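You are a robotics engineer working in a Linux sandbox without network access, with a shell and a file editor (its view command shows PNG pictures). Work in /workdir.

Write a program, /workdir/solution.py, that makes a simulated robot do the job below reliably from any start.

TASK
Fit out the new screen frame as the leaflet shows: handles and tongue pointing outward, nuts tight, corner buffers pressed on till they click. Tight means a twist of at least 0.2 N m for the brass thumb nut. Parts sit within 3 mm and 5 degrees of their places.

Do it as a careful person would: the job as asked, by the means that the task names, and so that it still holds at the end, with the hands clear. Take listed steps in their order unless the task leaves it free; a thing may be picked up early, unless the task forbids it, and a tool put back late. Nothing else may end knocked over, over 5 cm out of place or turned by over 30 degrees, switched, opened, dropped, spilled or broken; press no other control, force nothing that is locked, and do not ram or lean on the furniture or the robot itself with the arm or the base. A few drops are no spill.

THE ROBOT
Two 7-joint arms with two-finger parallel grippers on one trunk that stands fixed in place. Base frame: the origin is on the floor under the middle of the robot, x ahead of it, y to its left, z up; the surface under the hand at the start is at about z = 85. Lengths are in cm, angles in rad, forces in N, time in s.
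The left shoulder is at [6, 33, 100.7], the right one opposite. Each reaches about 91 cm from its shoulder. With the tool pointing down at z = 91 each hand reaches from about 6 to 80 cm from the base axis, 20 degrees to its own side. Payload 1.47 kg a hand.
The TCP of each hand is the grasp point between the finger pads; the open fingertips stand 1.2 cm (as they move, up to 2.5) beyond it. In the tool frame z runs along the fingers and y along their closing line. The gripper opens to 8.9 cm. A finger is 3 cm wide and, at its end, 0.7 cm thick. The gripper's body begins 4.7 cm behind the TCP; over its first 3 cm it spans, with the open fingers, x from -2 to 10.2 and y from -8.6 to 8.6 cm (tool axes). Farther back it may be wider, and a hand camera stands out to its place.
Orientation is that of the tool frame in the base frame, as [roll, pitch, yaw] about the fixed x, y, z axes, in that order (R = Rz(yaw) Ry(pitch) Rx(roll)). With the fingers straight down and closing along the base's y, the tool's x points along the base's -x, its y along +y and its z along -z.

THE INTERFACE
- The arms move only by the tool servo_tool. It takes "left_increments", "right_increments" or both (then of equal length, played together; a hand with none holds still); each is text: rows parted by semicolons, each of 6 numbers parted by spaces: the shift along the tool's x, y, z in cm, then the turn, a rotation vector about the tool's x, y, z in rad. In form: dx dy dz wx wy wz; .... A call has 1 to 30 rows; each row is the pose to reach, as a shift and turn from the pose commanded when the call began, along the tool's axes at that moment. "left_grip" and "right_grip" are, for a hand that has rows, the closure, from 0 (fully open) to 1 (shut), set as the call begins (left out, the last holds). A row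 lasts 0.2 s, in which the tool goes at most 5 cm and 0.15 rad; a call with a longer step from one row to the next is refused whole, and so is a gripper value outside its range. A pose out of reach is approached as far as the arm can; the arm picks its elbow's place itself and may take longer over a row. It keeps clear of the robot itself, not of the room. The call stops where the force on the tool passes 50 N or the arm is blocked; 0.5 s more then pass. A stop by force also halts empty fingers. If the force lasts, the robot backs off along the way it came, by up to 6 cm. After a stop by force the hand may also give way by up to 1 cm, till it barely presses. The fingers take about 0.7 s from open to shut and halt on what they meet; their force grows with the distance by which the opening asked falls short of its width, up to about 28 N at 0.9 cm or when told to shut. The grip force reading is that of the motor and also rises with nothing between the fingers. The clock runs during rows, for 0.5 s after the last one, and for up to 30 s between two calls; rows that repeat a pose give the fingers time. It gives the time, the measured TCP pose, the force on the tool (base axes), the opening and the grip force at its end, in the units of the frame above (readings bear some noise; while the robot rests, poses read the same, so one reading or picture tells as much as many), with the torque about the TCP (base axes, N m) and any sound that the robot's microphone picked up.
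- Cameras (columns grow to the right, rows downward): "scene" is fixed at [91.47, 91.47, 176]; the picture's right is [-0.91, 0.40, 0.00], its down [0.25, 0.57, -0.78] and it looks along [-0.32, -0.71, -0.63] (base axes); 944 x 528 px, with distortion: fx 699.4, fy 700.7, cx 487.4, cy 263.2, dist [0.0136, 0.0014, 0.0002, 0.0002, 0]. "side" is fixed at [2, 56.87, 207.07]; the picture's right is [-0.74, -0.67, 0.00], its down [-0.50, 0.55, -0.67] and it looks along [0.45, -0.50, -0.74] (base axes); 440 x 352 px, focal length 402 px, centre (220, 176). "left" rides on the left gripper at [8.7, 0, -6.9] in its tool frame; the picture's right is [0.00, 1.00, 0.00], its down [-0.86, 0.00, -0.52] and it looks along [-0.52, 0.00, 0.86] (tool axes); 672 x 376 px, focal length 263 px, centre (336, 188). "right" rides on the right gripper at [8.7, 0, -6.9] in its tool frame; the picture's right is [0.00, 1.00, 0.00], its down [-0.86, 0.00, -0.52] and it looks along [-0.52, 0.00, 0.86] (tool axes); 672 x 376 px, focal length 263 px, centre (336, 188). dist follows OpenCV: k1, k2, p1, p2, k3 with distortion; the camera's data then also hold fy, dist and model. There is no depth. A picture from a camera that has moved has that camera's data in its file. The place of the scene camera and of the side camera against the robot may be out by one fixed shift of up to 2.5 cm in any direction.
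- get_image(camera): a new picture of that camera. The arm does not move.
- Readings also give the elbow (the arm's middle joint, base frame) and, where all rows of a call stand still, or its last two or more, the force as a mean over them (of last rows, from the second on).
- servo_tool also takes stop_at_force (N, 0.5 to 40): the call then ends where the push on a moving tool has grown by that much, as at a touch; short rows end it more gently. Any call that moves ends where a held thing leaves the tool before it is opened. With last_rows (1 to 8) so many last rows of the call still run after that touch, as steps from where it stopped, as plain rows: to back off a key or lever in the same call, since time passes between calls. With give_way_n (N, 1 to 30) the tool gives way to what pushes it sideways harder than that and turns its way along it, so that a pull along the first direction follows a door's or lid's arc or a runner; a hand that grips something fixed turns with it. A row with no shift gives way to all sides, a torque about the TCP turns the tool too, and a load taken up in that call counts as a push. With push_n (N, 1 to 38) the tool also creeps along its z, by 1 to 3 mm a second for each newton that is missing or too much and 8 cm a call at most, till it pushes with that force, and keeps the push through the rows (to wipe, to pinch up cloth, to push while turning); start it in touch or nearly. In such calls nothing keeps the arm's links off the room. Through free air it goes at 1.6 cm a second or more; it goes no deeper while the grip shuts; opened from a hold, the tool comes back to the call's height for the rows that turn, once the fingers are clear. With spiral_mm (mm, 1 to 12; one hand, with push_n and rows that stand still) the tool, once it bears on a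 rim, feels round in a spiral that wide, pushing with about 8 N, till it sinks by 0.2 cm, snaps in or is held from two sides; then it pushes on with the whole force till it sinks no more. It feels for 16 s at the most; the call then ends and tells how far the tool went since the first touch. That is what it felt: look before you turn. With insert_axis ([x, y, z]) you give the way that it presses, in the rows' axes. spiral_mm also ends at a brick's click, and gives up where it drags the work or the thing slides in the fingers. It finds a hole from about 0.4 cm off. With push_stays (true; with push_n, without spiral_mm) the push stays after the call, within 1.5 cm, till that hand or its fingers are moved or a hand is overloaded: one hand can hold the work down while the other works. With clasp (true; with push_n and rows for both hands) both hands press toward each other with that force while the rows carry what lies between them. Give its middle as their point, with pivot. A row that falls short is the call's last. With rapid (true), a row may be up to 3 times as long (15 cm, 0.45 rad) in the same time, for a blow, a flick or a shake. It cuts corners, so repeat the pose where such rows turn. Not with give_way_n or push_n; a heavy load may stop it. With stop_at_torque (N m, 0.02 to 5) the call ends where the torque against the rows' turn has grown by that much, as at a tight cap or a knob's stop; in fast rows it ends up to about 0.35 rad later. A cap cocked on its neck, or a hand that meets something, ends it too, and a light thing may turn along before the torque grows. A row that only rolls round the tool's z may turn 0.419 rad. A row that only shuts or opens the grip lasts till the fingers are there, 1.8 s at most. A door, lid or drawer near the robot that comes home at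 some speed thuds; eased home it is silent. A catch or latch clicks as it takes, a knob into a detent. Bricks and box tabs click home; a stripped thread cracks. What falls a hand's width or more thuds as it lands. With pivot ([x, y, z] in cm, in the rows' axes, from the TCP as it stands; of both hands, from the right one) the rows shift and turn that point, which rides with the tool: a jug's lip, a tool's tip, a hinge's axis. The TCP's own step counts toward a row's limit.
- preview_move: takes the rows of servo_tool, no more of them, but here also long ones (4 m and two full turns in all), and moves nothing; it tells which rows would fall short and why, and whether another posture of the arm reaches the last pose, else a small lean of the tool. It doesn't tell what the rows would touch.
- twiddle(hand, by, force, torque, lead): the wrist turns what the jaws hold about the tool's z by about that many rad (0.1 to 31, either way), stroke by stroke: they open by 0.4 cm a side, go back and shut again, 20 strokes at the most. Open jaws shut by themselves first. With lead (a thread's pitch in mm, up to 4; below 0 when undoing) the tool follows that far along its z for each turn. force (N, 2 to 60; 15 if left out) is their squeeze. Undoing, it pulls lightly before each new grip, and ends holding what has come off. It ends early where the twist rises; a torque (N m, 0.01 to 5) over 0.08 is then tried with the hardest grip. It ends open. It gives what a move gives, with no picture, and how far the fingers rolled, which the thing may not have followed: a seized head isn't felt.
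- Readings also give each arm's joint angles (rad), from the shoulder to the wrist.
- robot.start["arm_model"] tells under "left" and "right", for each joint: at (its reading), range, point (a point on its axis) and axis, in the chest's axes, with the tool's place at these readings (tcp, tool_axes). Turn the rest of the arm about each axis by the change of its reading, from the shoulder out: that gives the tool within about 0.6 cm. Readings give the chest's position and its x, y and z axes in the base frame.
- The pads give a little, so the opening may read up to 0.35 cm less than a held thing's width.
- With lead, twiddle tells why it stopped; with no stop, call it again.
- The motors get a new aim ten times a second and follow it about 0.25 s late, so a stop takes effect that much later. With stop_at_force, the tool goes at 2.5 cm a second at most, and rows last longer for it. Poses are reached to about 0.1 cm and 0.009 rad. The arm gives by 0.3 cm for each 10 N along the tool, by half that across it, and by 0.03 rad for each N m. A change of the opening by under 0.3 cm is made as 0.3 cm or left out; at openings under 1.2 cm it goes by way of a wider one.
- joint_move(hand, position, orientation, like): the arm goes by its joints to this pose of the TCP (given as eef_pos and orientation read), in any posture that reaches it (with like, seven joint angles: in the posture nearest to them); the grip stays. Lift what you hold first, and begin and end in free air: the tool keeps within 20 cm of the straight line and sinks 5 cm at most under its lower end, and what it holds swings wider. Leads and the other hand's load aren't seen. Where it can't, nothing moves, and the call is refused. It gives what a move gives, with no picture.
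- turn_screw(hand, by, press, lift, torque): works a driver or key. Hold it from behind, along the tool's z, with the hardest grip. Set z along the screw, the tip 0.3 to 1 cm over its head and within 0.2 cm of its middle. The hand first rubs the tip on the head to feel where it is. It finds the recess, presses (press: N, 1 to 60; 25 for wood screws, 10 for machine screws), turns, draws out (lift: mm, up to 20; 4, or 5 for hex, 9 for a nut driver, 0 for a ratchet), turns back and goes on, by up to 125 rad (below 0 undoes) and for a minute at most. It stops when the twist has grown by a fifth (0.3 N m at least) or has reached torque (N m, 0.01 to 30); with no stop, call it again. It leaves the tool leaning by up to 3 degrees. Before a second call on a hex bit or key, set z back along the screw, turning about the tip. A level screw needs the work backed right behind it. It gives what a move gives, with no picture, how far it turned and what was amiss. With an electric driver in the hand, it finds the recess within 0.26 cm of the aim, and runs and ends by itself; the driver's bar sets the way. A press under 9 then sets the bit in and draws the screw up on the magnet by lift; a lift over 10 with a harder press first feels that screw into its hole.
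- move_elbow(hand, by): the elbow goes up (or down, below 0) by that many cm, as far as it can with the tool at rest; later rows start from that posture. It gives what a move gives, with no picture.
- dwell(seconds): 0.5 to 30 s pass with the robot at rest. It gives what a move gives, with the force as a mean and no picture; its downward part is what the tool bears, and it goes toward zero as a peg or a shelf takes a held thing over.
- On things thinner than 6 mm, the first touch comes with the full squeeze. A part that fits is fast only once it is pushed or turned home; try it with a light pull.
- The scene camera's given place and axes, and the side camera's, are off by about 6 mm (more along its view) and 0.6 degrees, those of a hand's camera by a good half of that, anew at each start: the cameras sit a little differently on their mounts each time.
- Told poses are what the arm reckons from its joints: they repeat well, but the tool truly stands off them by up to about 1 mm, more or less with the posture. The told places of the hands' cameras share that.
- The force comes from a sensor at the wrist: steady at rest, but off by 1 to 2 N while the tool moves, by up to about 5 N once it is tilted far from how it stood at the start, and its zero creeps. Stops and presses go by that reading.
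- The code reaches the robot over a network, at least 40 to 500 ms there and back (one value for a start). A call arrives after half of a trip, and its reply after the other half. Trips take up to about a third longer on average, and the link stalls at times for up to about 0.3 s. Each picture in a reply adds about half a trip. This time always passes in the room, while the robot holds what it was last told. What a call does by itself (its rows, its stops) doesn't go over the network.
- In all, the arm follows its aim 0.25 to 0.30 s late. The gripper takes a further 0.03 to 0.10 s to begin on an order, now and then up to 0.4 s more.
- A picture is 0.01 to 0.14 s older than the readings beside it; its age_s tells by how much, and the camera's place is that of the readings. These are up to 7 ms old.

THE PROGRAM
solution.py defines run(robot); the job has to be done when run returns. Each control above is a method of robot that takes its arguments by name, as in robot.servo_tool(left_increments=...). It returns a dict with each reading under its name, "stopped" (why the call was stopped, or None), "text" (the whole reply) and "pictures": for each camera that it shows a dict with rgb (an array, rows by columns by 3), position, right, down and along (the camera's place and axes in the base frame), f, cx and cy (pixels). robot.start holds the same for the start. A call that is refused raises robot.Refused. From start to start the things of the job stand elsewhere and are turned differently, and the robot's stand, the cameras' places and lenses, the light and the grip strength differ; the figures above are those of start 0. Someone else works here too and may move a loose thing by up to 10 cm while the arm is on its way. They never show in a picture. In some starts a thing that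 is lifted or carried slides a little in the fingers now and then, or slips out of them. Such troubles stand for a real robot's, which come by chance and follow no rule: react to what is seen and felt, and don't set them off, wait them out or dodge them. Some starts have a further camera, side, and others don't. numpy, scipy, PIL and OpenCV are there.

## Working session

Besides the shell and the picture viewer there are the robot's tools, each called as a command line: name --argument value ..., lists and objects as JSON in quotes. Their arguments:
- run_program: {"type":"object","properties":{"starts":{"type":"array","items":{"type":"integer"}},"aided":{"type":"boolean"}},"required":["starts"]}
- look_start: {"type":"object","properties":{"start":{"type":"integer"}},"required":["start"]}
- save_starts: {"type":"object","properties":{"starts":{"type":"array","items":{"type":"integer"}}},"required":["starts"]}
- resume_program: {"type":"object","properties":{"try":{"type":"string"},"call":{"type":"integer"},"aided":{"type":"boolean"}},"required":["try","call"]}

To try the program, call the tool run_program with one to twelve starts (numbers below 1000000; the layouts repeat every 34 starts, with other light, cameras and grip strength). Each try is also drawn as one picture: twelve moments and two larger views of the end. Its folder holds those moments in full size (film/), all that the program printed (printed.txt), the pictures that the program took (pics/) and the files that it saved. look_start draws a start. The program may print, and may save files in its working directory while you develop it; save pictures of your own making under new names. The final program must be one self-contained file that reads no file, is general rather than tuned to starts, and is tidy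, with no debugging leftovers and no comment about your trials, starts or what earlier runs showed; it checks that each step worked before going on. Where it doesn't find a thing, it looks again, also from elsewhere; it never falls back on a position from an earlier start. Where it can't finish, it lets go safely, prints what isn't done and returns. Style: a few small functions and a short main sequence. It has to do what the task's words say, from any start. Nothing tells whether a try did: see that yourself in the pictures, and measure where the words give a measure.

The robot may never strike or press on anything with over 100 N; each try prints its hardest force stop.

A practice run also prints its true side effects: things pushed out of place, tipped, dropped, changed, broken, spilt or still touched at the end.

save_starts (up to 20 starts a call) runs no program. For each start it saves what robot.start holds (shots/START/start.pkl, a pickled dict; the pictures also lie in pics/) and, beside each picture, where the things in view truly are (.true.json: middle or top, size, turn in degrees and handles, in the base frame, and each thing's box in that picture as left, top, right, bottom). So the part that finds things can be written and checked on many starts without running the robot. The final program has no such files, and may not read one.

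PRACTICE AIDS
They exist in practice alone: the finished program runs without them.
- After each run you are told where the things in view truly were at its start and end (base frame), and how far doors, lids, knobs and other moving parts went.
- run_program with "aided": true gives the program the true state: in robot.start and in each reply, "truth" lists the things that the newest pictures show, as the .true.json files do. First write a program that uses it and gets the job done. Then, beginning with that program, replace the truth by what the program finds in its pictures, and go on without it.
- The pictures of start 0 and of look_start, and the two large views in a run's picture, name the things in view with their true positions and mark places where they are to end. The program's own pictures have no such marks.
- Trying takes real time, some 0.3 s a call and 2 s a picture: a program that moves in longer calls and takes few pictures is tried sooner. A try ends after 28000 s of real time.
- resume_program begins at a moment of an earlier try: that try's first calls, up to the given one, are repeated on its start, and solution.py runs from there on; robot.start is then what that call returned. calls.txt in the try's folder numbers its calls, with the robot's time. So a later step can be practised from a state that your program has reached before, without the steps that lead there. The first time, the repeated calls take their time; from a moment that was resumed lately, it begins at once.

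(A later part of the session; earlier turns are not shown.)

```bash
cd /workdir; sed -n 484,665p runs/032_start43/log.txt | cut -c1-210
```

```text
== plan nut right cost 87.8 gc 32.3 w 2.6 lean 150 [ 71.  -18.5  87.9] tilt 178 sl 30 tw -1.6 -> False cpu 1.4
 814.6 r grasp<try_seat           p [ 70.46 -18.7   96.27] e [0.01 0.11 0.02] r 0.002 f [ 1.5  1.3 -0.2] mz 0.08 w 3.79 q3 0.2 q7 0.2  
 817.2 r grasp<try_seat           p [ 71.04 -18.75  95.82] e [0.05 0.07 0.06] r 0.006 f [ 1.8  1.2 -0.2] mz 0.14 w 3.79 q3 0.1 q7 1.3  
 820.6 r grasp<try_seat           p [ 70.96 -18.78  89.4 ] e [-0.03  0.04  0.01] r 0.006 f [ 2.1  1.4 -0.3] mz 0.17 w 3.79 q3 0.1 q7 1.3  
 821.5 r grip<grasp               p [ 71.09 -18.79  89.43] e [0.1  0.03 0.04] r 0.007 f [2.  0.9 0.7] mz 0.15 w 2.52 q3 0.1 q7 1.3  
== landing [52.   8.  87.6] tilt 87 sl 63 tw -0.7 st 40
 823.5 r carry<carry              p [ 71.01 -18.77  95.81] e [0.02 0.05 0.02] r 0.006 f [ 1.7  1.  -1.5] mz 0.14 w 2.52 q3 0.1 q7 1.3  
 827.9 r carry<carry              p [50.58  8.05 94.33] e [ 0.04 -0.03  0.03] r 0.007 f [ 0.5  0.3 -0.1] mz -0.03 w 2.52 q3 -0.2 q7 2.2  
 831.8 r free_hand<install        p [50.56  8.12 88.68] e [0.02 0.04 1.38] r 0.004 f [0.5 0.3 0.7] mz -0.02 w 2.52 q3 -0.2 q7 2.4 stopped in row 17 (right hand): the force on the tool changed by as much as was 
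 832.8 r grip<release             p [50.56  8.12 88.67] e [ 0.    0.   -0.01] r 0.000 f [0.5 0.1 0.3] mz -0.01 w 3.72 q3 -0.2 q7 2.4  
 834.5 r release<free_hand        p [50.5   8.05 96.17] e [-0.06 -0.07 -0.02] r 0.002 f [0.3 0.2 0.5] mz -0.02 w 3.72 q3 -0.2 q7 2.1  
 838.3 r park<use                 p [ 39.92 -40.04 110.88] e [-0.08 -0.04 -0.12] r 0.011 f [ 0.3  0.8 -0.7] mz 0.01 w 3.72 q3 -0.8 q7 0.5  
 840.5 r park<use                 p [ 40.06 -39.97 111.04] e [0.06 0.03 0.04] r 0.004 f [ 0.3  0.5 -0.8] mz 0.01 w 3.72 q3 0.0 q7 -0.0  
 845.2 l look_at<inspect          p [52.74  7.9  97.41] e [-0.09 -0.06 -0.08] r 0.007 f [ 0.6  0.  -1. ] mz 0.00 w 0.00 q3 0.2 q7 -2.1  
   [v116_l_look_at]
 849.1 l look_at<inspect          p [52.84  8.   97.56] e [0.01 0.04 0.07] r 0.006 f [ 0.8  0.5 -0.9] mz 0.00 w 0.00 q3 0.1 q7 -0.7  
   [v117_l_look_at]
 853.1 l look_at<inspect          p [52.88  7.98 97.48] e [ 0.05  0.02 -0.01] r 0.006 f [ 0.5  0.2 -0.9] mz 0.00 w 0.00 q3 0.0 q7 0.7  
   [v118_l_look_at]
 856.9 l look_at<inspect          p [52.78  7.92 97.46] e [-0.05 -0.04 -0.03] r 0.004 f [ 0.7  0.2 -1.3] mz 0.01 w 0.00 q3 -0.1 q7 2.1  
   [v119_l_look_at]
      locate nut q [0.96 0.89 0.99 0.93] [52.19  8.03 87.41] tilt 90 d [ 0.15  0.06 -0.2 ] [-0.038  0.044 -0.084] truth [53.1, 8.0, 87.4] yaw -88.0 tilt 90 cpu 2.5
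== plan nut left cost 31.3 gc 7.9 w 2.6 lean 75 [52.2  8.  87.4] tilt 90 sl 16 tw 0.5 -> False cpu 1.6
 865.9 l grasp<try_seat           p [53.57  8.28 96.  ] e [0.04 0.03 0.05] r 0.010 f [ 0.4  0.9 -0.7] mz 0.02 w 3.79 q3 0.1 q7 0.4  
 869.5 l grasp<try_seat           p [53.55  8.23 89.49] e [ 0.02 -0.02  0.02] r 0.008 f [ 0.6  1.  -0.5] mz 0.02 w 3.79 q3 0.1 q7 0.4  
 870.5 l grip<grasp               p [53.51  8.28 89.57] e [-0.02  0.03  0.1 ] r 0.008 f [-0.4  1.2  0. ] mz 0.02 w 2.52 q3 0.1 q7 0.4  
== landing [52.  -6.  86.4] tilt 12 sl 63 tw 1.5 st 56
 872.5 l carry<carry              p [53.52  8.28 96.01] e [-0.01  0.03 -0.04] r 0.006 f [ 0.5  0.9 -1.7] mz 0.01 w 2.52 q3 0.1 q7 0.4  
 876.5 l carry<carry              p [50.7  -7.29 94.55] e [0.03 0.01 0.03] r 0.007 f [ 1.5 -1.8 -1.5] mz 0.32 w 2.52 q3 -0.2 q7 2.1  
 880.4 l free_hand<install        p [50.7  -7.3  88.63] e [ 0.03 -0.    1.11] r 0.006 f [ 1.8 -2.3  0.1] mz 0.37 w 2.52 q3 -0.1 q7 2.2 stopped in row 17 (left hand): the force on the tool changed by as much as 
 881.4 l grip<release             p [50.7  -7.29 88.62] e [ 0.    0.01 -0.01] r 0.000 f [ 1.7 -2.1 -0.3] mz 0.37 w 3.72 q3 -0.1 q7 2.2  
 883.0 l release<free_hand        p [50.74 -7.28 96.07] e [0.04 0.02 0.01] r 0.001 f [ 1.8 -2.2 -0.8] mz 0.38 w 3.72 q3 -0.2 q7 2.1  
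 886.8 l park<use                 p [ 40.    40.02 111.05] e [0.   0.02 0.05] r 0.006 f [ 1.2  0.1 -0.9] mz 0.01 w 3.72 q3 -0.7 q7 0.5  
 888.8 l park<use                 p [ 40.02  40.01 111.02] e [0.02 0.01 0.02] r 0.001 f [ 0.8 -0.3 -0.6] mz -0.01 w 3.72 q3 -0.0 q7 -0.0  
 893.6 r look_at<inspect          p [52.12 -5.9  97.23] e [ 0.02 -0.   -0.13] r 0.010 f [ 0.4  0.2 -0.5] mz 0.01 w 0.00 q3 0.2 q7 -2.1  
   [v120_r_look_at]
 897.5 r look_at<inspect          p [52.08 -5.91 97.36] e [-0.02 -0.01 -0.  ] r 0.008 f [ 0.2  0.3 -0.6] mz 0.00 w 0.00 q3 0.1 q7 -0.7  
   [v121_r_look_at]
 901.5 r look_at<inspect          p [52.08 -5.93 97.33] e [-0.02 -0.03 -0.03] r 0.006 f [ 0.2  0.4 -0.7] mz 0.00 w 0.00 q3 0.0 q7 0.7  
   [v122_r_look_at]
 905.4 r look_at<inspect          p [52.16 -5.91 97.33] e [ 0.06 -0.01 -0.03] r 0.008 f [ 0.5  0.3 -0.7] mz 0.00 w 0.00 q3 -0.1 q7 2.1  
   [v123_r_look_at]
      locate nut q [0.91 0.86 0.96 0.89] [52.12 -6.06 86.31] tilt 3 d [ 0.15 -0.04 -0.05] [ 0.088 -0.249 -0.897] truth [52.0, -6.1, 87.0] yaw -68.0 tilt 0 cpu 2.4
== plan nut left cost 2.7 gc 0.0 w 2.6 lean 0 [52.1 -6.1 86.3] tilt 0 sl 0 tw 0.1 -> [67.5 12.3 89.9] cpu 0.0
 912.3 r park<use                 p [ 40.02 -39.94 111.04] e [0.02 0.06 0.04] r 0.010 f [ 0.5  0.8 -0.8] mz 0.00 w 0.00 q3 -0.5 q7 0.2  
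 913.8 r park<use                 p [ 39.97 -40.   110.95] e [-0.03  0.   -0.05] r 0.005 f [ 0.4  0.6 -0.9] mz 0.01 w 0.00 q3 -0.0 q7 -0.0  
 918.2 l grasp<try_seat           p [52.13 -6.06 95.53] e [0.01 0.   0.08] r 0.005 f [ 0.2  0.2 -1.2] mz 0.00 w 3.72 q3 0.5 q7 0.2  
   [v124_l_confirm]
      locate nut q [0.93] [52.01 -6.13 86.31] tilt 0 d [-0.11 -0.06 -0.  ] [-0.    -0.001 -0.18 ] truth [52.0, -6.1, 87.0] yaw -68.0 tilt 0 cpu 0.0
 923.7 l grasp<try_seat           p [51.96 -6.1  89.1 ] e [-0.05  0.02 -0.09] r 0.006 f [ 0.5  0.1 -0.9] mz 0.00 w 3.72 q3 0.5 q7 0.1  
   [v125_l_confirm]
      locate nut q [0.86] [52.04 -6.17 86.31] tilt 0 d [ 0.03 -0.04  0.  ] [ 0.    -0.001 -0.183] truth [52.0, -6.1, 87.0] yaw -68.0 tilt 0 cpu 0.0
 926.1 l grip<grasp               p [51.97 -6.1  89.11] e [-0.01  0.   -0.01] r 0.002 f [ 0.4  0.2 -1. ] mz 0.00 w 2.52 q3 0.5 q7 0.1  
   [v126_l_confirm]
      locate nut q [0.92] [52.02 -6.19 86.31] tilt 0 d [-0.02 -0.02 -0.  ] [-0.001 -0.001 -0.045] truth [52.0, -6.1, 87.0] yaw -69.0 tilt 0 cpu 0.0
 928.9 l carry<carry              p [51.95 -6.13 95.34] e [-0.02 -0.03 -0.03] r 0.000 f [ 0.3  0.2 -1.8] mz 0.00 w 2.52 q3 0.5 q7 0.0  
 931.0 l carry<carry              p [67.41 12.33 95.37] e [-0.03  0.02  0.01] r 0.006 f [ 0.8  0.8 -1.5] mz 0.00 w 2.52 q3 0.3 q7 0.4  
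   [v127_l_align]
      locate nut q [0.84] [67.54 12.2  92.66] tilt 1 d [0.   0.   0.02] [-0.017 -0.012 -0.123] truth [67.4, 12.3, 93.3] yaw -24.0 tilt 1 cpu 0.0
      frame 20 [67.523  1.032 86.369  0.001] d [ 0.055  0.031  0.008 -0.   ]
 933.0 l lower<fit_part           p [67.39 12.47 94.87] e [-0.02  0.1  -0.07] r 0.000 f [ 0.8  0.2 -1.4] mz 0.00 w 2.52 q3 0.2 q7 0.4  
 935.6 l lower<fit_part           p [67.43 12.39 93.29] e [0.02 0.02 1.04] r 0.000 f [ 0.7  0.1 -0.2] mz 0.01 w 2.52 q3 0.2 q7 0.4 stopped in row 9 (left hand): the force on the tool changed by as much as was a
 937.8 l push<lower               p [67.43 12.39 93.29] e  r 0.000 f [0.2 0.2 1.8] mz 0.01 w 2.47 q3 0.2 q7 0.4  
 939.8 l roll<screw_nut           p [67.44 12.38 93.24] e [-0.17 -0.05 -0.01] r 0.009 f [-2.8 -1.   2.4] mz 0.03 w 2.47 q3 0.7 q7 -2.1  
 940.5 l screw_nut<fit_part       p [67.44 12.38 93.24] e [-0.17 -0.05 -0.31] r 0.012 f [-2.  -1.3 -1.4] mz 0.02 w 2.47 q3 0.7 q7 -2.1  
#### Setback with the left nut: the nut has not caught the thread
== landing [52.  -6.  86.2] tilt 0 sl 1 tw 0.0 st 54
 942.1 l carry<carry              p [67.46 12.54 94.72] e [-0.15  0.11 -0.64] r 0.019 f [-0.9 -0.5 -8.2] mz -0.02 w 2.52 q3 0.7 q7 -2.1  
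 945.5 l carry<carry              p [52.29 -5.43 95.2 ] e [ 0.39  0.57 -0.14] r 0.015 f [ 3.1  6.6 -5.7] mz -0.03 w 2.52 q3 0.4 q7 0.2  
 946.7 l free_hand<install        p [52.3  -5.27 94.59] e [0.4  0.73 6.25] r 0.009 f [-1.1  1.9 -6.7] mz -0.01 w 2.47 q3 0.4 q7 0.1 stopped in row 3 (left hand): the force on the tool changed by as much as was 
 948.1 l grip<release             p [52.35 -5.27 94.62] e [0.05 0.   0.03] r 0.003 f [ 0.3  0.1 -0.8] mz 0.01 w 3.65 q3 0.4 q7 0.1  
 948.9 l release<free_hand        p [52.29 -5.33 96.18] e [-0.01 -0.06  0.12] r 0.002 f [ 0.5  0.1 -1.4] mz 0.01 w 3.65 q3 0.5 q7 0.1  
 952.5 l park<use                 p [ 39.85  39.92 111.12] e [-0.15 -0.08  0.12] r 0.006 f [ 0.3  0.8 -0.6] mz 0.01 w 3.65 q3 -0.0 q7 0.0  
 953.3 l park<use                 p [ 39.99  39.99 110.99] e [-0.01 -0.01 -0.01] r 0.002 f [ 0.4  0.4 -0.8] mz 0.00 w 3.65 q3 -0.0 q7 0.0  
 958.1 r look_at<inspect          p [51.91 -5.99 97.27] e [-0.07  0.03 -0.09] r 0.009 f [ 0.4  0.3 -0.6] mz 0.01 w 0.00 q3 0.2 q7 -2.1  
   [v128_r_look_at]
 962.0 r look_at<inspect          p [51.92 -6.05 97.41] e [-0.06 -0.03  0.05] r 0.004 f [ 0.7  0.4 -0.8] mz 0.00 w 0.00 q3 0.1 q7 -0.7  
   [v129_r_look_at]
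 966.0 r look_at<inspect          p [51.99 -5.98 97.4 ] e [0.01 0.04 0.04] r 0.004 f [ 0.5  0.4 -0.7] mz 0.01 w 0.00 q3 0.0 q7 0.7  
   [v130_r_look_at]
 969.9 r look_at<inspect          p [52.03 -6.04 97.36] e [ 0.05 -0.02 -0.  ] r 0.004 f [ 0.5  0.5 -0.7] mz 0.01 w 0.00 q3 -0.1 q7 2.1  
   [v131_r_look_at]
      locate nut NONE q [0.51 0.33 0.42 0.59] [51.98 -6.02 86.16]
 979.4 r look_at<search           p [ 43.3  -11.11 104.86] e [-0.03  0.02 -0.06] r 0.004 f [1.2 0.9 0.2] mz -0.01 w 0.00 q3 -0.2 q7 0.1  
   [v132_r_look_at]
      locate nut q [0.94] [ 57.37 -27.26  89.9 ] tilt 1 d [-1.7   3.33  3.61] [ 0.02   0.002 -0.029] truth [57.2, -27.2, 90.6] yaw -110.0 tilt 2 cpu 0.4
      locate nut q [0.94] [ 45.74 -18.37  89.91] tilt 0 d [0.39 1.76 3.61] [ 0.004  0.004 -0.001] truth [45.7, -18.1, 91.0] yaw -132.0 tilt 2 cpu 0.4
      locate nut q [0.9] [52.92 -4.78 89.92] tilt 10 d [-0.68 -0.58  3.63] [ 0.112 -0.142 -0.001] truth [52.4, -5.1, 91.9] yaw -63.0 tilt 2 cpu 0.4
 986.9 r look_at<inspect          p [ 45.76 -18.37  97.53] e [0.01 0.   0.04] r 0.004 f [ 0.6  1.  -0.5] mz 0.00 w 0.00 q3 0.0 q7 2.1  
   [v133_r_look_at]
 990.8 r look_at<inspect          p [ 45.7  -18.35  97.52] e [-0.05  0.02  0.03] r 0.005 f [ 0.6  0.7 -0.6] mz 0.01 w 0.00 q3 -0.1 q7 0.7  
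   [v134_r_look_at]
 994.8 r look_at<inspect          p [ 45.74 -18.35  97.51] e [-0.01  0.02  0.02] r 0.002 f [ 0.5  0.8 -0.6] mz 0.01 w 0.00 q3 -0.2 q7 -0.7  
   [v135_r_look_at]
 998.7 r look_at<inspect          p [ 45.8  -18.38  97.49] e [ 0.05 -0.01 -0.  ] r 0.002 f [ 0.8  0.5 -0.6] mz 0.00 w 0.00 q3 -0.3 q7 -2.1  
   [v136_r_look_at]
      locate nut q [0.85 0.88 0.86 0.9 ] [ 45.79 -18.14  90.26] tilt 2 d [0.05 0.23 0.35] [ 0.025 -0.027  0.113] truth [45.7, -18.1, 91.0] yaw -132.0 tilt 2 cpu 1.9
== plan nut left cost 33.4 gc 0.0 w 2.6 lean 0 [ 45.8 -18.1  90.3] tilt 0 sl 0 tw -0.0 -> [67.5 12.3 89.9] cpu 0.0
1006.7 r park<use                 p [ 40.07 -40.   111.  ] e [0.07 0.   0.  ] r 0.007 f [ 0.6  0.8 -0.8] mz 0.01 w 0.00 q3 -0.2 q7 0.1  
1007.9 r park<use                 p [ 39.98 -40.01 110.97] e [-0.02 -0.01 -0.03] r 0.006 f [ 0.5  0.8 -0.6] mz 0.00 w 0.00 q3 -0.0 q7 -0.0  
1012.2 l grasp<try_seat           p [ 45.8  -18.12  95.44] e [ 0.01  0.02 -0.01] r 0.002 f [ 0.3  0.2 -1.1] mz 0.00 w 3.65 q3 0.5 q7 0.1  
   [v137_l_confirm]
      locate nut q [0.86] [ 45.73 -18.23  90.26] tilt 0 d [-0.06 -0.09  0.  ] [ 0.002  0.001 -0.154] truth [45.7, -18.1, 91.0] yaw -132.0 tilt 2 cpu 0.0
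1015.6 l grasp<try_seat           p [ 45.77 -18.24  93.12] e [ 0.04 -0.01 -0.02] r 0.002 f [ 0.2  0.5 -0.8] mz 0.00 w 3.65 q3 0.6 q7 0.0  
   [v138_l_confirm]
      locate nut q [0.95] [ 45.75 -18.27  90.26] tilt 0 d [ 0.01 -0.04  0.  ] [ 0.002 -0.001 -0.071] truth [45.7, -18.1, 91.0] yaw -132.0 tilt 2 cpu 0.0
1017.8 l grip<grasp               p [ 45.74 -18.26  93.16] e [0. 0. 0.] r 0.004 f [ 0.2  0.7 -0.9] mz -0.08 w 2.52 q3 0.6 q7 0.0  
   [v139_l_confirm]
      locate nut q [0.96] [ 45.74 -18.23  90.26] tilt 0 d [-0.01  0.04 -0.  ] [0.    0.    0.004] truth [45.7, -18.2, 91.0] yaw -132.0 tilt 2 cpu 0.0
1020.1 l carry<carry              p [ 45.72 -18.18  95.51] e [-0.02  0.08  0.04] r 0.008 f [ 0.2  1.1 -9.4] mz 0.03 w 2.57 q3 0.6 q7 -0.0  
1022.9 l carry<carry              p [67.15 11.89 95.75] e [-0.41 -0.39  0.29] r 0.008 f [-4.5 -3.9 -6.7] mz 0.00 w 2.52 q3 0.3 q7 0.2  
   [v140_l_align]
      locate nut q [0.85] [67.11 11.87 92.4 ] tilt 1 d [ 0.   -0.   -0.42] [ 0.003  0.013 -0.024] truth [67.0, 11.9, 93.1] yaw -80.0 tilt 7 cpu 0.1
      frame 0 [67.467  1.    86.361  0.001] d [0. 0. 0. 0.]
1024.9 l lower<fit_part           p [67.21 11.9  95.3 ] e [-0.28 -0.42  0.07] r 0.009 f [-10.7  -6.4  -5.1] mz -0.01 w 2.47 q3 0.3 q7 0.2  
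1026.2 l lower<fit_part           p [67.32 11.98 94.89] e [-0.17 -0.34  2.1 ] r 0.004 f [-0.9  0.5 -8.9] mz 0.03 w 2.47 q3 0.3 q7 0.2 stopped in row 4 (left hand): the force on the tool changed by as much as wa
1028.4 l push<lower               p [67.3  11.96 94.78] e  r 0.000 f [-1.3  0.  -8.2] mz 0.03 w 2.47 q3 0.3 q7 0.2  
1031.0 l push<lower               p [67.06 11.76 93.81] e  r 0.000 f [-1.2 -2.4 -0.9] mz 0.03 w 2.47 q3 0.3 q7 0.2  
1033.2 l push<lower               p [66.98 11.81 93.99] e  r 0.000 f [ 2.   1.  -7.7] mz 0.03 w 2.47 q3 0.3 q7 0.2  
1034.4 l roll<screw_nut           p [66.94 11.52 94.26] e [ 0.01 -0.28  0.31] r 1.555 f [-1.1 -1.  -4.9] mz -0.03 w 2.52 q3 0.5 q7 -0.6 stopped in row 4 (left hand): the torque grew by the amount asked; the com
1036.4 l grip<screw_nut           p [66.97 11.56 94.35] e [0.03 0.04 0.09] r 0.002 f [ 0.3  0.4 -0.8] mz 0.00 w 3.84 q3 0.5 q7 -0.6  
1037.8 l roll<screw_nut           p [66.95 11.75 94.13] e [-0.    0.19 -0.13] r 0.005 f [ 0.6  0.9 -0.7] mz 0.00 w 3.84 q3 0.2 q7 0.9  
1040.2 l screw_nut<fit_part       p [66.96 11.73 94.17] e  r 0.000 f [-0.4 -0.1  0.1] mz 0.01 w 0.00 q3 0.2 q7 0.9 the jaws are shut, and hold nothing {'fingers rolled': 0.0, 'strokes': 0}
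#### Setback with the left nut: the nut is not tight
1041.1 l grip<release             p [66.94 11.69 94.28] e [-0.02 -0.04  0.11] r 0.002 f [ 0.8 -0.5  1.3] mz 0.00 w 1.15 q3 0.2 q7 0.9  
1042.1 l release<free_hand        p [66.9  11.75 96.11] e [-0.06  0.02  0.05] r 0.001 f [ 0.4  0.4 -1. ] mz 0.00 w 1.20 q3 0.2 q7 0.9  
1044.7 l look_at<search           p [ 57.39  15.2  104.78] e [-0.    0.13 -0.01] r 0.006 f [ 0.9 -0.2 -0.7] mz 0.01 w 0.00 q3 0.3 q7 -0.1  
   [v141_l_look_at]
      locate nut q [1.] [66.96 11.44 89.79] tilt 8 d [-0.53  0.26  3.63] [-0.055 -0.134 -0.001] truth [66.7, 11.6, 91.0] yaw -130.0 tilt 2 cpu 0.4
      locate nut q [0.91] [74.87 24.79 89.89] tilt 4 d [-2.08 -1.92  3.73] [ 0.059 -0.022 -0.003] truth [74.2, 24.1, 91.9] yaw -67.0 tilt 2 cpu 0.4
1054.3 l look_at<inspect          p [65.98 11.81 97.39] e [0.04 0.   0.08] r 0.007 f [ 0.6  0.5 -0.9] mz -0.01 w 0.00 q3 0.4 q7 -2.0  
   [v142_l_look_at]
1058.4 l look_at<inspect          p [65.94 11.74 97.29] e [-0.   -0.07 -0.02] r 0.009 f [ 0.6  0.2 -0.8] mz 0.00 w 0.00 q3 0.2 q7 -0.6  
   [v143_l_look_at]
1062.3 l look_at<inspect          p [66.03 11.85 97.26] e [ 0.09  0.04 -0.05] r 0.007 f [ 0.7  0.6 -0.4] mz -0.01 w 0.00 q3 -0.0 q7 0.7  
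   [v144_l_look_at]
1066.4 l look_at<inspect          p [65.89 11.8  97.36] e [-0.05 -0.01  0.05] r 0.009 f [ 0.2  0.1 -0.7] mz 0.01 w 0.00 q3 -0.3 q7 2.0  
   [v145_l_look_at]
      locate nut q [0.93 0.97 0.93 0.  ] [66.68 11.64 90.21] tilt 3 d [-0.28  0.2   0.42] [0.105 0.113 0.122] truth [66.7, 11.6, 91.0] yaw -130.0 tilt 2 cpu 1.7
== plan nut left cost 3.3 gc 0.0 w 2.6 lean 0 [66.7 11.6 90.2] tilt 0 sl 0 tw 0.2 -> [67.5 12.3 89.8] cpu 0.0
1073.2 l grasp<try_seat           p [66.67 11.66 95.39] e [-0.01  0.02 -0.06] r 0.004 f [ 0.   0.2 -0.6] mz 0.00 w 3.79 q3 0.1 q7 0.2  
   [v146_l_confirm]
      locate nut q [0.89] [66.7  11.56 90.21] tilt 0 d [ 0.02 -0.08  0.  ] [ 0.001 -0.002 -0.008] truth [66.7, 11.6, 91.0] yaw -130.0 tilt 2 cpu 0.0
1076.4 l grasp<try_seat           p [66.67 11.5  93.11] e [-0.02 -0.05  0.02] r 0.008 f [ 0.5  0.6 -0.5] mz 0.00 w 3.79 q3 0.1 q7 0.2  
   [v147_l_confirm]
      locate nut q [0.9] [66.62 11.56 90.21] tilt 0 d [-0.08  0.01  0.  ] [ 0.001 -0.002  0.02 ] truth [66.7, 11.6, 91.0] yaw -130.0 tilt 2 cpu 0.0
1078.6 l grip<grasp               p [66.69 11.53 93.15] e [0.01 0.03 0.  ] r 0.002 f [ 0.   1.7 -0.4] mz -0.02 w 2.64 q3 0.1 q7 0.2  
   [v148_l_confirm]
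      locate nut q [0.94] [66.62 11.53 90.21] tilt 1 d [-0.   -0.03  0.  ] [ 0.001 -0.003 -0.013] truth [66.7, 11.6, 91.0] yaw -130.0 tilt 2 cpu 0.0
1080.8 l carry<carry              p [66.65 11.48 95.07] e [-0.04 -0.05 -0.44] r 0.006 f [ 0.3 -0.1 -9. ] mz -0.10 w 2.59 q3 0.1 q7 0.2  
1081.5 l carry<carry              p [67.38 12.12 95.2 ] e [-0.17 -0.17 -0.3 ] r 0.006 f [-3.9 -1.6 -7.3] mz -0.12 w 2.57 q3 0.1 q7 0.1  
   [v149_l_align]
      locate nut q [0.86] [67.28 12.11 92.06] tilt 2 d [ 0.    0.   -0.19] [-0.015  0.019 -0.002] truth [67.3, 12.1, 92.9] yaw -131.0 tilt 7 cpu 0.1
      frame 1 [67.467  1.    86.361  0.001] d [0. 0. 0. 0.]
1083.5 l lower<fit_part           p [67.35 11.99 94.78] e [-0.2  -0.31  0.09] r 0.006 f [-6.9 -4.3 -6.2] mz -0.10 w 2.52 q3 0.1 q7 0.1  
1085.2 l lower<fit_part           p [67.26 11.75 93.74] e [-0.29 -0.55  1.15] r 0.010 f [-2.  -0.7 -7.9] mz -0.03 w 2.52 q3 0.1 q7 0.1 stopped in row 6 (left hand): the force on the tool changed by as much as w
1087.4 l push<lower               p [67.09 11.57 93.31] e  r 0.000 f [ 0.5 -2.4  0.6] mz -0.02 w 2.52 q3 0.1 q7 0.1  
1088.2 l roll<screw_nut           p [67.09 11.56 93.31] e [0.15 0.01 0.04] r 2.340 f [-1.1  0.1 -2.1] mz -0.11 w 2.47 q3 0.1 q7 0.1 stopped in row 2 (left hand): the torque grew by the amount asked; the command
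1089.2 l grip<screw_nut           p [67.09 11.57 93.32] e [0.   0.01 0.01] r 0.002 f [ 0.2  0.5 -0.8] mz 0.00 w 3.84 q3 0.1 q7 0.1  
1090.2 l roll<screw_nut           p [67.08 11.62 93.31] e [-0. -0. -0.] r 0.008 f [-0.1  0.3 -0.8] mz 0.00 w 3.84 q3 -0.0 q7 0.8  
1101.6 l screw_nut<fit_part       p [67.04 11.64 93.28] e  r 0.000 f [ 0.5  0.5 -0.7] mz 0.00 w 3.84 q3 -0.0 q7 0.7 the twist at the wrist rose to the torque asked for {'fingers rolled': 0.035, 'strokes': 2}
1102.6 l grip<release             p [67.04 11.64 93.28] e [0. 0. 0.] r 0.000 f [ 0.5  0.6 -0.5] mz 0.01 w 5.04 q3 -0.0 q7 0.7  
1103.5 l release<fit_part         p [67.07 11.6  96.02] e [ 0.03 -0.04 -0.04] r 0.000 f [ 0.5  0.4 -1.2] mz 0.00 w 5.04 q3 -0.0 q7 0.7  
   [v150_l_fit_part]
      frame 1 [67.467  1.    86.361  0.001] d [0. 0. 0. 0.]
      locate nut NONE q False [67.45 12.3  89.76]
#### Setback with the left nut: the nut is not on its seat
1107.1 l look_at<search           p [ 57.47  14.97 104.79] e [-0.1   0.04  0.  ] r 0.004 f [ 0.8 -0.4 -0.8] mz 0.02 w 0.00 q3 0.0 q7 -0.0  
   [v151_l_look_at]
      locate nut q [1.] [67.2  11.45 89.76] tilt 9 d [-0.5   0.27  3.6 ] [-0.073 -0.139 -0.   ] truth [66.9, 11.6, 91.0] yaw -138.0 tilt 2 cpu 0.4
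      locate nut q [0.91] [75.08 24.77 89.91] tilt 3 d [-2.06 -1.93  3.75] [ 0.045 -0.022  0.002] truth [74.4, 24.2, 91.9] yaw -67.0 tilt 2 cpu 0.4
1116.3 l look_at<inspect          p [66.23 11.89 97.29] e [ 0.13  0.03 -0.01] r 0.003 f [ 0.5  0.6 -0.3] mz -0.01 w 0.00 q3 -0.1 q7 2.1  
   [v152_l_look_at]
1120.3 l look_at<inspect          p [66.07 11.79 97.35] e [-0.03 -0.07  0.05] r 0.003 f [ 0.1  0.  -0.6] mz 0.00 w 0.00 q3 0.1 q7 0.7  
   [v153_l_look_at]
1124.2 l look_at<inspect          p [66.1  11.89 97.29] e [-0.    0.03 -0.01] r 0.005 f [ 0.3  0.2 -0.3] mz 0.00 w 0.00 q3 0.3 q7 -0.6  
   [v154_l_look_at]
1128.3 l look_at<inspect          p [66.04 11.84 97.35] e [-0.06 -0.02  0.05] r 0.009 f [ 0.5  0.3 -0.4] mz 0.00 w 0.00 q3 0.6 q7 -1.9  
   [v155_l_look_at]
      locate nut q [0.96 0.92 0.96 0.93] [66.91 11.64 90.17] tilt 2 d [-0.29  0.19  0.41] [ 0.108  0.139 -0.086] truth [66.9, 11.6, 91.0] yaw -138.0 tilt 2 cpu 1.7
== plan nut left cost 3.5 gc 0.0 w 2.6 lean 0 [66.9 11.6 90.2] tilt 0 sl 0 tw 0.8 -> [67.5 12.3 89.8] cpu 0.0
1136.2 l grasp<try_seat           p [66.89 11.62 95.52] e [ 0.02 -0.03 -0.01] r 0.005 f [ 0.5  0.3 -1.1] mz 0.00 w 3.79 q3 0.1 q7 0.7  
```

```bash
cd /workdir; sed -n '526,545p;681,760p' runs/032_start53/log.txt | cut -c1-210
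```

```text
== plan nut right cost 66.2 gc 3.3 w 2.6 lean 60 [ 68.4 -12.3  87.6] tilt 93 sl 33 tw -1.9 -> False cpu 1.5
1046.8 r drag_clear<try_seat      p [ 67.27 -13.37  97.53] e [0.01 0.09 0.03] r 0.002 f [-0.3  0.7 -0.4] mz 0.00 w 0.00 q3 0.3 q7 0.5  
1051.2 r drag_clear<try_seat      p [ 67.35 -13.47  91.15] e [ 0.09 -0.01  1.2 ] r 0.004 f [-0.3  0.4 -0.1] mz 0.00 w 0.00 q3 0.3 q7 0.5 stopped in row 18 (right hand): the force on the tool changed by as much 
1055.2 r drag_clear<try_seat      p [ 64.88 -14.32  91.14] e  r 0.000 f [8.2 4.7 2.2] mz 0.00 w 0.00 q3 0.3 q7 0.5  
1056.8 r grip<release             p [ 64.93 -14.08  91.25] e [0.05 0.24 0.11] r 0.003 f [1.8 3.  0.7] mz 0.03 w 1.21 q3 0.3 q7 0.5  
1058.3 r release<free_hand        p [ 64.62 -14.54  95.7 ] e [-0.26 -0.22 -0.47] r 0.015 f [-0.2  0.4 -1.2] mz -0.01 w 1.21 q3 0.3 q7 0.5  
1060.4 r look_at<search           p [ 54.82 -17.69 104.59] e [-0.2  -0.13 -0.31] r 0.013 f [-0.3  0.6 -0.3] mz -0.04 w 0.00 q3 0.3 q7 -0.1  
   [v128_r_look_at]
      locate nut q [0.95] [57.97  0.96 89.88] tilt 1 d [ 0.12 -3.36  3.61] [-0.008 -0.006  0.019] truth [58.0, 1.0, 90.6] yaw -148.0 tilt 0 cpu 0.5
      locate nut q [0.93] [ 67.35 -12.14  86.43] tilt 93 d [0.17 0.84 0.16] [ 1.252  1.238 -1.197] truth [67.1, -13.1, 87.4] yaw 0.0 tilt 90 cpu 0.4
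      locate nut q [0.97] [ 67.18 -10.4   89.87] tilt 2 d [-1.4  -1.06  3.6 ] [-0.014  0.031  0.041] truth [67.2, -10.4, 90.6] yaw -111.0 tilt 0 cpu 0.4
1070.8 r look_at<inspect          p [ 66.41 -13.24  97.48] e [-0.02 -0.01  0.06] r 0.002 f [-0.2  0.2 -0.3] mz 0.00 w 0.00 q3 0.2 q7 2.2  
   [v129_r_look_at]
1075.3 r look_at<inspect          p [ 66.5  -13.27  97.41] e [ 0.07 -0.04 -0.01] r 0.006 f [-0.4  0.4 -0.5] mz -0.01 w 0.00 q3 0.4 q7 0.8  
   [v130_r_look_at]
1079.9 r look_at<inspect          p [ 66.41 -13.23  97.43] e [-0.02 -0.    0.01] r 0.005 f [-0.2  0.4 -0.6] mz -0.01 w 0.00 q3 0.7 q7 -0.5  
   [v131_r_look_at]
1084.4 r look_at<inspect          p [ 66.42 -13.25  97.4 ] e [-0.01 -0.02 -0.02] r 0.005 f [-0.4  0.3 -0.5] mz 0.00 w 0.00 q3 0.9 q7 -1.8  
   [v132_r_look_at]
      locate nut NONE q [0.69 0.81 0.38 0.53] [ 67.35 -12.14  86.43]
== plan nut right cost 71.5 gc 6.0 w 2.6 lean 75 [ 67.1 -12.3  87.7] tilt 96 sl 21 tw -1.9 -> False cpu 1.4
1426.8 r drag_clear<try_seat      p [ 66.17 -13.4   97.57] e [0.03 0.03 0.  ] r 0.004 f [-0.2  0.  -0.7] mz 0.00 w 0.00 q3 0.6 q7 0.6  
1431.2 r drag_clear<try_seat      p [ 66.14 -13.41  91.14] e [0.   0.02 1.13] r 0.004 f [-0.7 -0.3 -0.2] mz 0.00 w 0.00 q3 0.6 q7 0.6 stopped in row 18 (right hand): the force on the tool changed by as much as 
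1435.0 r drag_clear<try_seat      p [ 63.92 -14.35  91.12] e  r 0.000 f [10.3  3.6  2.9] mz -0.01 w 0.00 q3 0.6 q7 0.6  
1436.6 r grip<release             p [ 63.96 -14.2   91.22] e [0.04 0.15 0.1 ] r 0.005 f [1.1 2.3 0.8] mz 0.03 w 1.15 q3 0.6 q7 0.6  
1438.1 r release<free_hand        p [ 63.45 -14.46  95.66] e [-0.47 -0.11 -0.51] r 0.020 f [-0.5 -0.2 -0.4] mz 0.00 w 1.21 q3 0.6 q7 0.6  
1440.1 r look_at<search           p [ 53.53 -17.67 104.49] e [-0.34 -0.12 -0.41] r 0.017 f [-0.1 -0.1 -0.7] mz 0.01 w 0.00 q3 0.6 q7 -0.2  
   [v174_r_look_at]
      locate nut q [0.94] [56.97  0.71 89.87] tilt 0 d [ 0.12 -3.2   3.6 ] [-0.006  0.001 -0.02 ] truth [57.0, 0.8, 90.6] yaw -149.0 tilt 0 cpu 0.4
      locate nut q [0.98] [ 65.92 -10.84  89.86] tilt 1 d [-1.46 -0.89  3.59] [0.    0.021 0.063] truth [66.0, -10.8, 90.6] yaw -113.0 tilt 0 cpu 0.4
      locate nut q [0.94] [ 64.9  -12.57  86.44] tilt 91 d [0.13 1.02 0.17] [ 1.235  1.212 -1.216] truth [64.7, -13.5, 87.4] yaw -3.0 tilt 90 cpu 0.4
1450.3 r look_at<inspect          p [ 65.22 -11.05  97.52] e [-0.04  0.04  0.08] r 0.004 f [-0.6 -0.5 -0.1] mz 0.00 w 0.00 q3 0.6 q7 2.3  
   [v175_r_look_at]
1454.9 r look_at<inspect          p [ 65.24 -11.01  97.54] e [-0.02  0.08  0.1 ] r 0.006 f [-0.3  0.2 -0.3] mz -0.01 w 0.00 q3 0.8 q7 1.0  
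   [v176_r_look_at]
1459.5 r look_at<inspect          p [ 65.27 -11.14  97.42] e [ 0.01 -0.05 -0.02] r 0.005 f [-0.1 -0.2 -0.4] mz 0.00 w 0.00 q3 1.0 q7 -0.4  
   [v177_r_look_at]
1464.1 r look_at<inspect          p [ 65.31 -11.16  97.4 ] e [ 0.05 -0.07 -0.04] r 0.004 f [-0.5 -0.3 -0.7] mz 0.00 w 0.00 q3 1.3 q7 -1.7  
   [v178_r_look_at]
      locate nut q [0.93 0.97 0.96 0.95] [ 65.95 -10.84  89.91] tilt 0 d [0.03 0.   0.04] [ 0.001 -0.027 -0.098] truth [66.0, -10.8, 90.6] yaw -113.0 tilt 0 cpu 3.2
== plan nut right cost 26.5 gc 0.0 w 2.6 lean 40 [ 66.  -10.8  89.9] tilt 0 sl 40 tw -0.1 -> False cpu 2.2
1476.6 r grasp<try_seat           p [ 64.39 -11.27  95.98] e [-0.   -0.07  0.04] r 0.004 f [-0.4 -0.3 -0.5] mz 0.02 w 3.80 q3 0.9 q7 0.9  
   [v179_r_confirm]
      locate nut q [0.86] [ 65.92 -10.86  89.91] tilt 0 d [-0.03 -0.02 -0.  ] [-0.     0.    -0.068] truth [66.0, -10.8, 90.6] yaw -113.0 tilt 0 cpu 0.0
1480.6 r grasp<try_seat           p [ 64.33 -11.06  93.15] e [-0.01  0.06 -0.03] r 0.007 f [-0.4  0.  -0.1] mz 0.01 w 3.80 q3 0.8 q7 1.2  
   [v180_r_confirm]
      locate nut q [0.84] [ 65.95 -10.85  89.91] tilt 0 d [ 0.03  0.01 -0.  ] [-0.     0.     0.029] truth [66.0, -10.8, 90.6] yaw -113.0 tilt 0 cpu 0.0
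1483.4 r grip<grasp               p [ 64.31 -11.03  93.15] e [-0.02  0.05  0.01] r 0.001 f [-0.3  0.9  0. ] mz 0.01 w 2.56 q3 0.8 q7 1.2  
   [v181_r_confirm]
      locate nut q [0.87] [ 65.96 -10.85  89.91] tilt 0 d [ 0.01  0.   -0.  ] [-0.     0.    -0.192] truth [66.0, -10.8, 90.6] yaw -113.0 tilt 0 cpu 0.0
== landing [51.9  7.9 86.3] tilt 0 sl 40 tw -0.6 st 41
1487.0 r carry<carry              p [ 64.35 -11.17  95.89] e [ 0.04 -0.14 -0.02] r 0.005 f [-0.3  0.3 -0.5] mz -0.03 w 0.00 q3 0.9 q7 1.1 stopped in row 2 (right hand): the held thing left the tool; the command
#### Setback with the left nut: the part has slipped out of the fingers
1489.6 r look_at<search           p [ 54.93 -14.58 104.9 ] e [0.01 0.12 0.  ] r 0.004 f [-0.2 -0.3 -0.3] mz 0.02 w 0.00 q3 2.1 q7 0.4  
   [v182_r_look_at]
      locate nut q [0.95] [57.07  0.63 89.87] tilt 0 d [ 0.43 -2.45  3.6 ] [ 0.003 -0.003 -0.046] truth [57.1, 0.7, 90.6] yaw -149.0 tilt 0 cpu 0.5
      locate nut q [0.97] [ 66.08 -10.87  89.86] tilt 0 d [-1.09 -0.29  3.59] [0.006 0.004 0.122] truth [66.1, -10.9, 90.6] yaw -113.0 tilt 0 cpu 0.5
      locate nut q [0.86] [ 64.53 -12.65  87.64] tilt 91 d [-0.23  0.96  1.37] [ 1.268  1.189 -1.251] truth [64.8, -13.5, 87.4] yaw -3.0 tilt 90 cpu 0.5
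1500.1 r look_at<inspect          p [ 65.34 -11.13  97.49] e [-0.02  0.01  0.05] r 0.008 f [-0.2 -0.1 -0.4] mz 0.01 w 0.00 q3 1.3 q7 -1.7  
   [v183_r_look_at]
1505.4 r look_at<inspect          p [ 65.36 -11.15  97.48] e [ 0.   -0.01  0.04] r 0.005 f [-0.4  0.  -0.6] mz 0.00 w 0.00 q3 1.1 q7 -0.4  
   [v184_r_look_at]
1510.0 r look_at<inspect          p [ 65.39 -11.22  97.45] e [ 0.03 -0.08  0.01] r 0.010 f [ 0.  -0.1 -0.7] mz 0.01 w 0.00 q3 0.8 q7 1.0  
   [v185_r_look_at]
1514.7 r look_at<inspect          p [ 65.34 -11.08  97.47] e [-0.02  0.06  0.03] r 0.003 f [-0.1 -0.1 -0.7] mz 0.01 w 0.00 q3 0.6 q7 2.3  
   [v186_r_look_at]
      locate nut q [0.91 0.96 0.98 0.96] [ 66.08 -10.89  89.87] tilt 0 d [ 0.   -0.02  0.01] [-0.006 -0.011 -0.066] truth [66.1, -10.9, 90.6] yaw -113.0 tilt 0 cpu 3.0
== plan nut right cost 27.1 gc 0.0 w 2.6 lean 10 [ 66.1 -10.9  89.9] tilt 0 sl 10 tw -0.0 -> False cpu 2.4
1526.2 r grasp<try_seat           p [ 65.71 -11.08  95.83] e [ 0.04 -0.05  0.05] r 0.005 f [-0.4 -0.1 -0.6] mz 0.01 w 3.80 q3 1.0 q7 0.4  
   [v187_r_confirm]
      locate nut q [0.92] [ 66.07 -10.91  89.87] tilt 0 d [-0.01 -0.02 -0.  ] [ 0.    -0.002  0.062] truth [66.1, -10.9, 90.6] yaw -113.0 tilt 0 cpu 0.0
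1530.1 r grasp<try_seat           p [ 65.64 -11.07  92.94] e [-0.03  0.   -0.04] r 0.005 f [ 0.  -0.2 -0.3] mz 0.01 w 3.80 q3 1.0 q7 0.3  
   [v188_r_confirm]
      locate nut q [0.92] [ 66.07 -10.91  89.87] tilt 0 d [-0. -0.  0.] [-0.    -0.003  0.016] truth [66.1, -10.9, 90.6] yaw -113.0 tilt 0 cpu 0.0
1533.2 r grip<grasp               p [ 65.61 -11.07  92.94] e [-0.01  0.02  0.  ] r 0.001 f [-0.7 -0.3 -0.4] mz 0.02 w 2.68 q3 1.0 q7 0.3  
   [v189_r_confirm]
      locate nut q [0.88] [ 66.08 -10.9   89.87] tilt 0 d [0.01 0.02 0.  ] [ 0.    -0.002  0.047] truth [66.1, -10.9, 90.6] yaw -113.0 tilt 0 cpu 0.1
== landing [51.9  7.9 86.3] tilt 0 sl 10 tw -0.0 st 51
1536.8 r carry<carry              p [ 65.61 -11.04  95.68] e [ 0.    0.03 -0.07] r 0.003 f [-1.4  0.8 -7.6] mz 0.04 w 2.75 q3 1.0 q7 0.3  
1539.0 r carry<carry              p [52.29  6.86 95.98] e [ 0.71 -0.78  0.24] r 0.028 f [ 4.1 -9.2 -4.4] mz -0.36 w 2.56 q3 1.1 q7 0.4  
1540.3 r free_hand<install        p [52.31  6.75 95.54] e [ 0.73 -0.89  6.8 ] r 0.028 f [ 0.6  0.4 -8.1] mz -0.10 w 2.52 q3 1.1 q7 0.4 stopped in row 3 (right hand): the force on the tool changed by as much as 
1541.5 r grip<release             p [52.32  6.76 95.6 ] e [0.01 0.01 0.06] r 0.002 f [-0.3 -0.2 -0.6] mz 0.00 w 3.76 q3 1.1 q7 0.4  
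1542.5 r release<free_hand        p [52.29  6.82 96.23] e [-0.02  0.07  0.06] r 0.002 f [-0.2  0.  -0.7] mz 0.00 w 3.76 q3 1.1 q7 0.4  
1546.5 r park<use                 p [ 40.06 -40.01 110.92] e [ 0.06 -0.01 -0.08] r 0.006 f [-0.4  0.4 -0.8] mz 0.00 w 3.76 q3 2.3 q7 0.6  
1550.3 r park<use                 p [ 39.95 -39.98 111.  ] e [-0.05  0.02  0.  ] r 0.004 f [-0.5  0.  -0.7] mz 0.00 w 3.76 q3 0.0 q7 -0.0  
1555.1 l look_at<inspect          p [52.08  7.91 97.4 ] e [ 0.14 -0.04 -0.07] r 0.003 f [-0.3 -0.9  0.6] mz 0.02 w 0.00 q3 0.2 q7 -2.1  
   [v190_l_look_at]
1559.5 l look_at<inspect          p [51.99  7.96 97.42] e [ 0.05  0.01 -0.05] r 0.004 f [-0.8 -0.9  0.5] mz 0.02 w 0.00 q3 0.1 q7 -0.7  
   [v191_l_look_at]
1564.1 l look_at<inspect          p [51.91  7.93 97.53] e [-0.03 -0.02  0.06] r 0.001 f [-0.6 -0.9  0.5] mz 0.01 w 0.00 q3 0.0 q7 0.7  
   [v192_l_look_at]
1568.7 l look_at<inspect          p [51.92  7.98 97.42] e [-0.02  0.03 -0.05] r 0.001 f [-0.7 -1.   0.5] mz 0.01 w 0.00 q3 -0.1 q7 2.1  
   [v193_l_look_at]
      locate nut NONE q [0.75 0.58 0.17 0.53] [51.94  7.95 86.27]
1578.8 l look_at<search           p [ 43.12  12.75 104.84] e [ 0.03 -0.05 -0.03] r 0.005 f [ 0.  -1.7  1. ] mz 0.11 w 0.00 q3 -0.2 q7 0.1  
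   [v194_l_look_at]
      locate nut q [0.94] [46.1  20.57 91.4 ] tilt 162 d [ 0.21 -1.69  5.17] [-0.128 -3.067 -0.487] truth [46.1, 20.0, 91.6] yaw -159.0 tilt 5 cpu 0.5
      locate nut q [0.96] [53.79  6.76 89.99] tilt 11 d [-0.73  0.62  3.75] [-0.09  -0.164  0.002] truth [53.1, 7.2, 92.5] yaw -119.0 tilt 5 cpu 0.5
1589.4 l look_at<inspect          p [53.7   6.87 97.46] e [0.04 0.04 0.02] r 0.004 f [-0.5 -1.   0.6] mz 0.02 w 0.00 q3 -0.5 q7 -2.2  
   [v195_l_look_at]
```

```bash
cd /workdir; grep -H "left the tool" runs/*/log.txt | cut -c1-130 | awk '{print}' | sed 's/runs\///; s/\/log.txt//' | head -40; echo; grep -c "drag_clear" runs/032*/log.txt
```

```text
017_start14: 230.9 r carry<fit_part           p [ 67.06 -30.97  94.44] e [ 0.15  0.07 -1.  ] r 0.004 f [-0.2 -0.2 -0.
017_start14:#### Trying again: stopped in row 5 (right hand): the held thing left the tool; the commanded pose is now
020_start14: 193.8 r carry<fit_part           p [ 77.47 -24.92  94.25] e [ 0.01  0.15 -0.59] r 0.006 f [ 0.   0.2 -0.
020_start14:#### Trying again: stopped in row 5 (right hand): the held thing left the tool; the commanded pose is now
021_start35: 103.1 l carry<fit_part           p [67.51 12.34 95.22] e [ 0.07 -0.05  0.08] r 0.007 f [-0.1  0.2  0. ] 
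021_start35:#### Trying again: stopped in row 2 (left hand): the held thing left the tool; the commanded pose is now 
022_start42: 294.6 l _exp<run                 p [73.96 24.3  95.3 ] e [ 0.02 -0.    0.01] r 0.005 f [0.8 0.  0.1] mz 
022_start42:#### x stopped in row 4 (left hand): the held thing left the tool; the commanded pose is now the measured
028_start51: 492.6 l carry<fit_part           p [73.97 34.55 95.21] e [ 0.02 -0.01 -0.06] r 0.003 f [-0.7  0.2  0.4] 
028_start51:#### Trying again: stopped in row 4 (left hand): the held thing left the tool; the commanded pose is now 
028_start56: 850.9 l carry<carry              p [52.16  7.97 94.99] e [-0.02  0.05 -0.53] r 0.000 f [ 0.4  0.1 -0.9] 
028_start56:#### Trying again: stopped in row 5 (left hand): the held thing left the tool; the commanded pose is now 
029_start47: 586.5 r carry<carry              p [ 66.94 -31.09  94.69] e [-0.01  0.   -0.89] r 0.000 f [-0.4  0.4 -0.
029_start47:#### Trying again: stopped in row 5 (right hand): the held thing left the tool; the commanded pose is now
029_start47: 926.1 r carry<carry              p [ 65.16 -18.5   96.03] e [-0.04 -0.06 -0.04] r 0.004 f [ 0.2  0.1 -0.
029_start47:#### Trying again: stopped in row 5 (right hand): the held thing left the tool; the commanded pose is now
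029_start49: 334.0 l carry<fit_part           p [72.85 24.23 95.75] e [-0.03 -0.03 -0.  ] r 0.000 f [-0.2  0.2  0.4] 
029_start49:#### Trying again: stopped in row 4 (left hand): the held thing left the tool; the commanded pose is now 
030_start58: 330.5 l carry<fit_part           p [71.45 25.95 95.14] e [ 3.51 11.73 -0.03] r 1.668 f [ 0.8 -0.1  0.2] 
030_start58:#### Trying again: stopped in row 9 (left hand): the held thing left the tool; the commanded pose is now 
032_start35: 464.2 r carry<carry              p [57.38 -3.4  97.55] e [-0.01 -0.03 -0.24] r 0.006 f [ 0.5  0.5 -0.2] 
032_start39: 346.4 l carry<carry              p [72.74 24.35 95.83] e [-0.07  0.07 -0.  ] r 0.001 f [ 0.3 -0.3  0.9] 
032_start39: 532.0 r carry<carry              p [ 67.58 -10.24  95.43] e [ 0.03  0.02 -0.09] r 0.002 f [-0.8 -0.4  0.
032_start43:1180.3 l carry<carry              p [55.32 -2.25 95.39] e [ 3.38  3.8  -0.12] r 0.077 f [ 0.   0.2 -1. ] 
032_start47: 330.0 l carry<fit_part           p [72.83 24.23 95.8 ] e [ 0.07  0.03 -0.06] r 0.002 f [0.1 0.2 0.5] mz 
032_start53:1487.0 r carry<carry              p [ 64.35 -11.17  95.89] e [ 0.04 -0.14 -0.02] r 0.005 f [-0.3  0.3 -0.

runs/032_start35/log.txt:0
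runs/032_start36/log.txt:0
runs/032_start37/log.txt:0
runs/032_start39/log.txt:27
runs/032_start40/log.txt:0
runs/032_start43/log.txt:13
runs/032_start47/log.txt:6
runs/032_start53/log.txt:6
```

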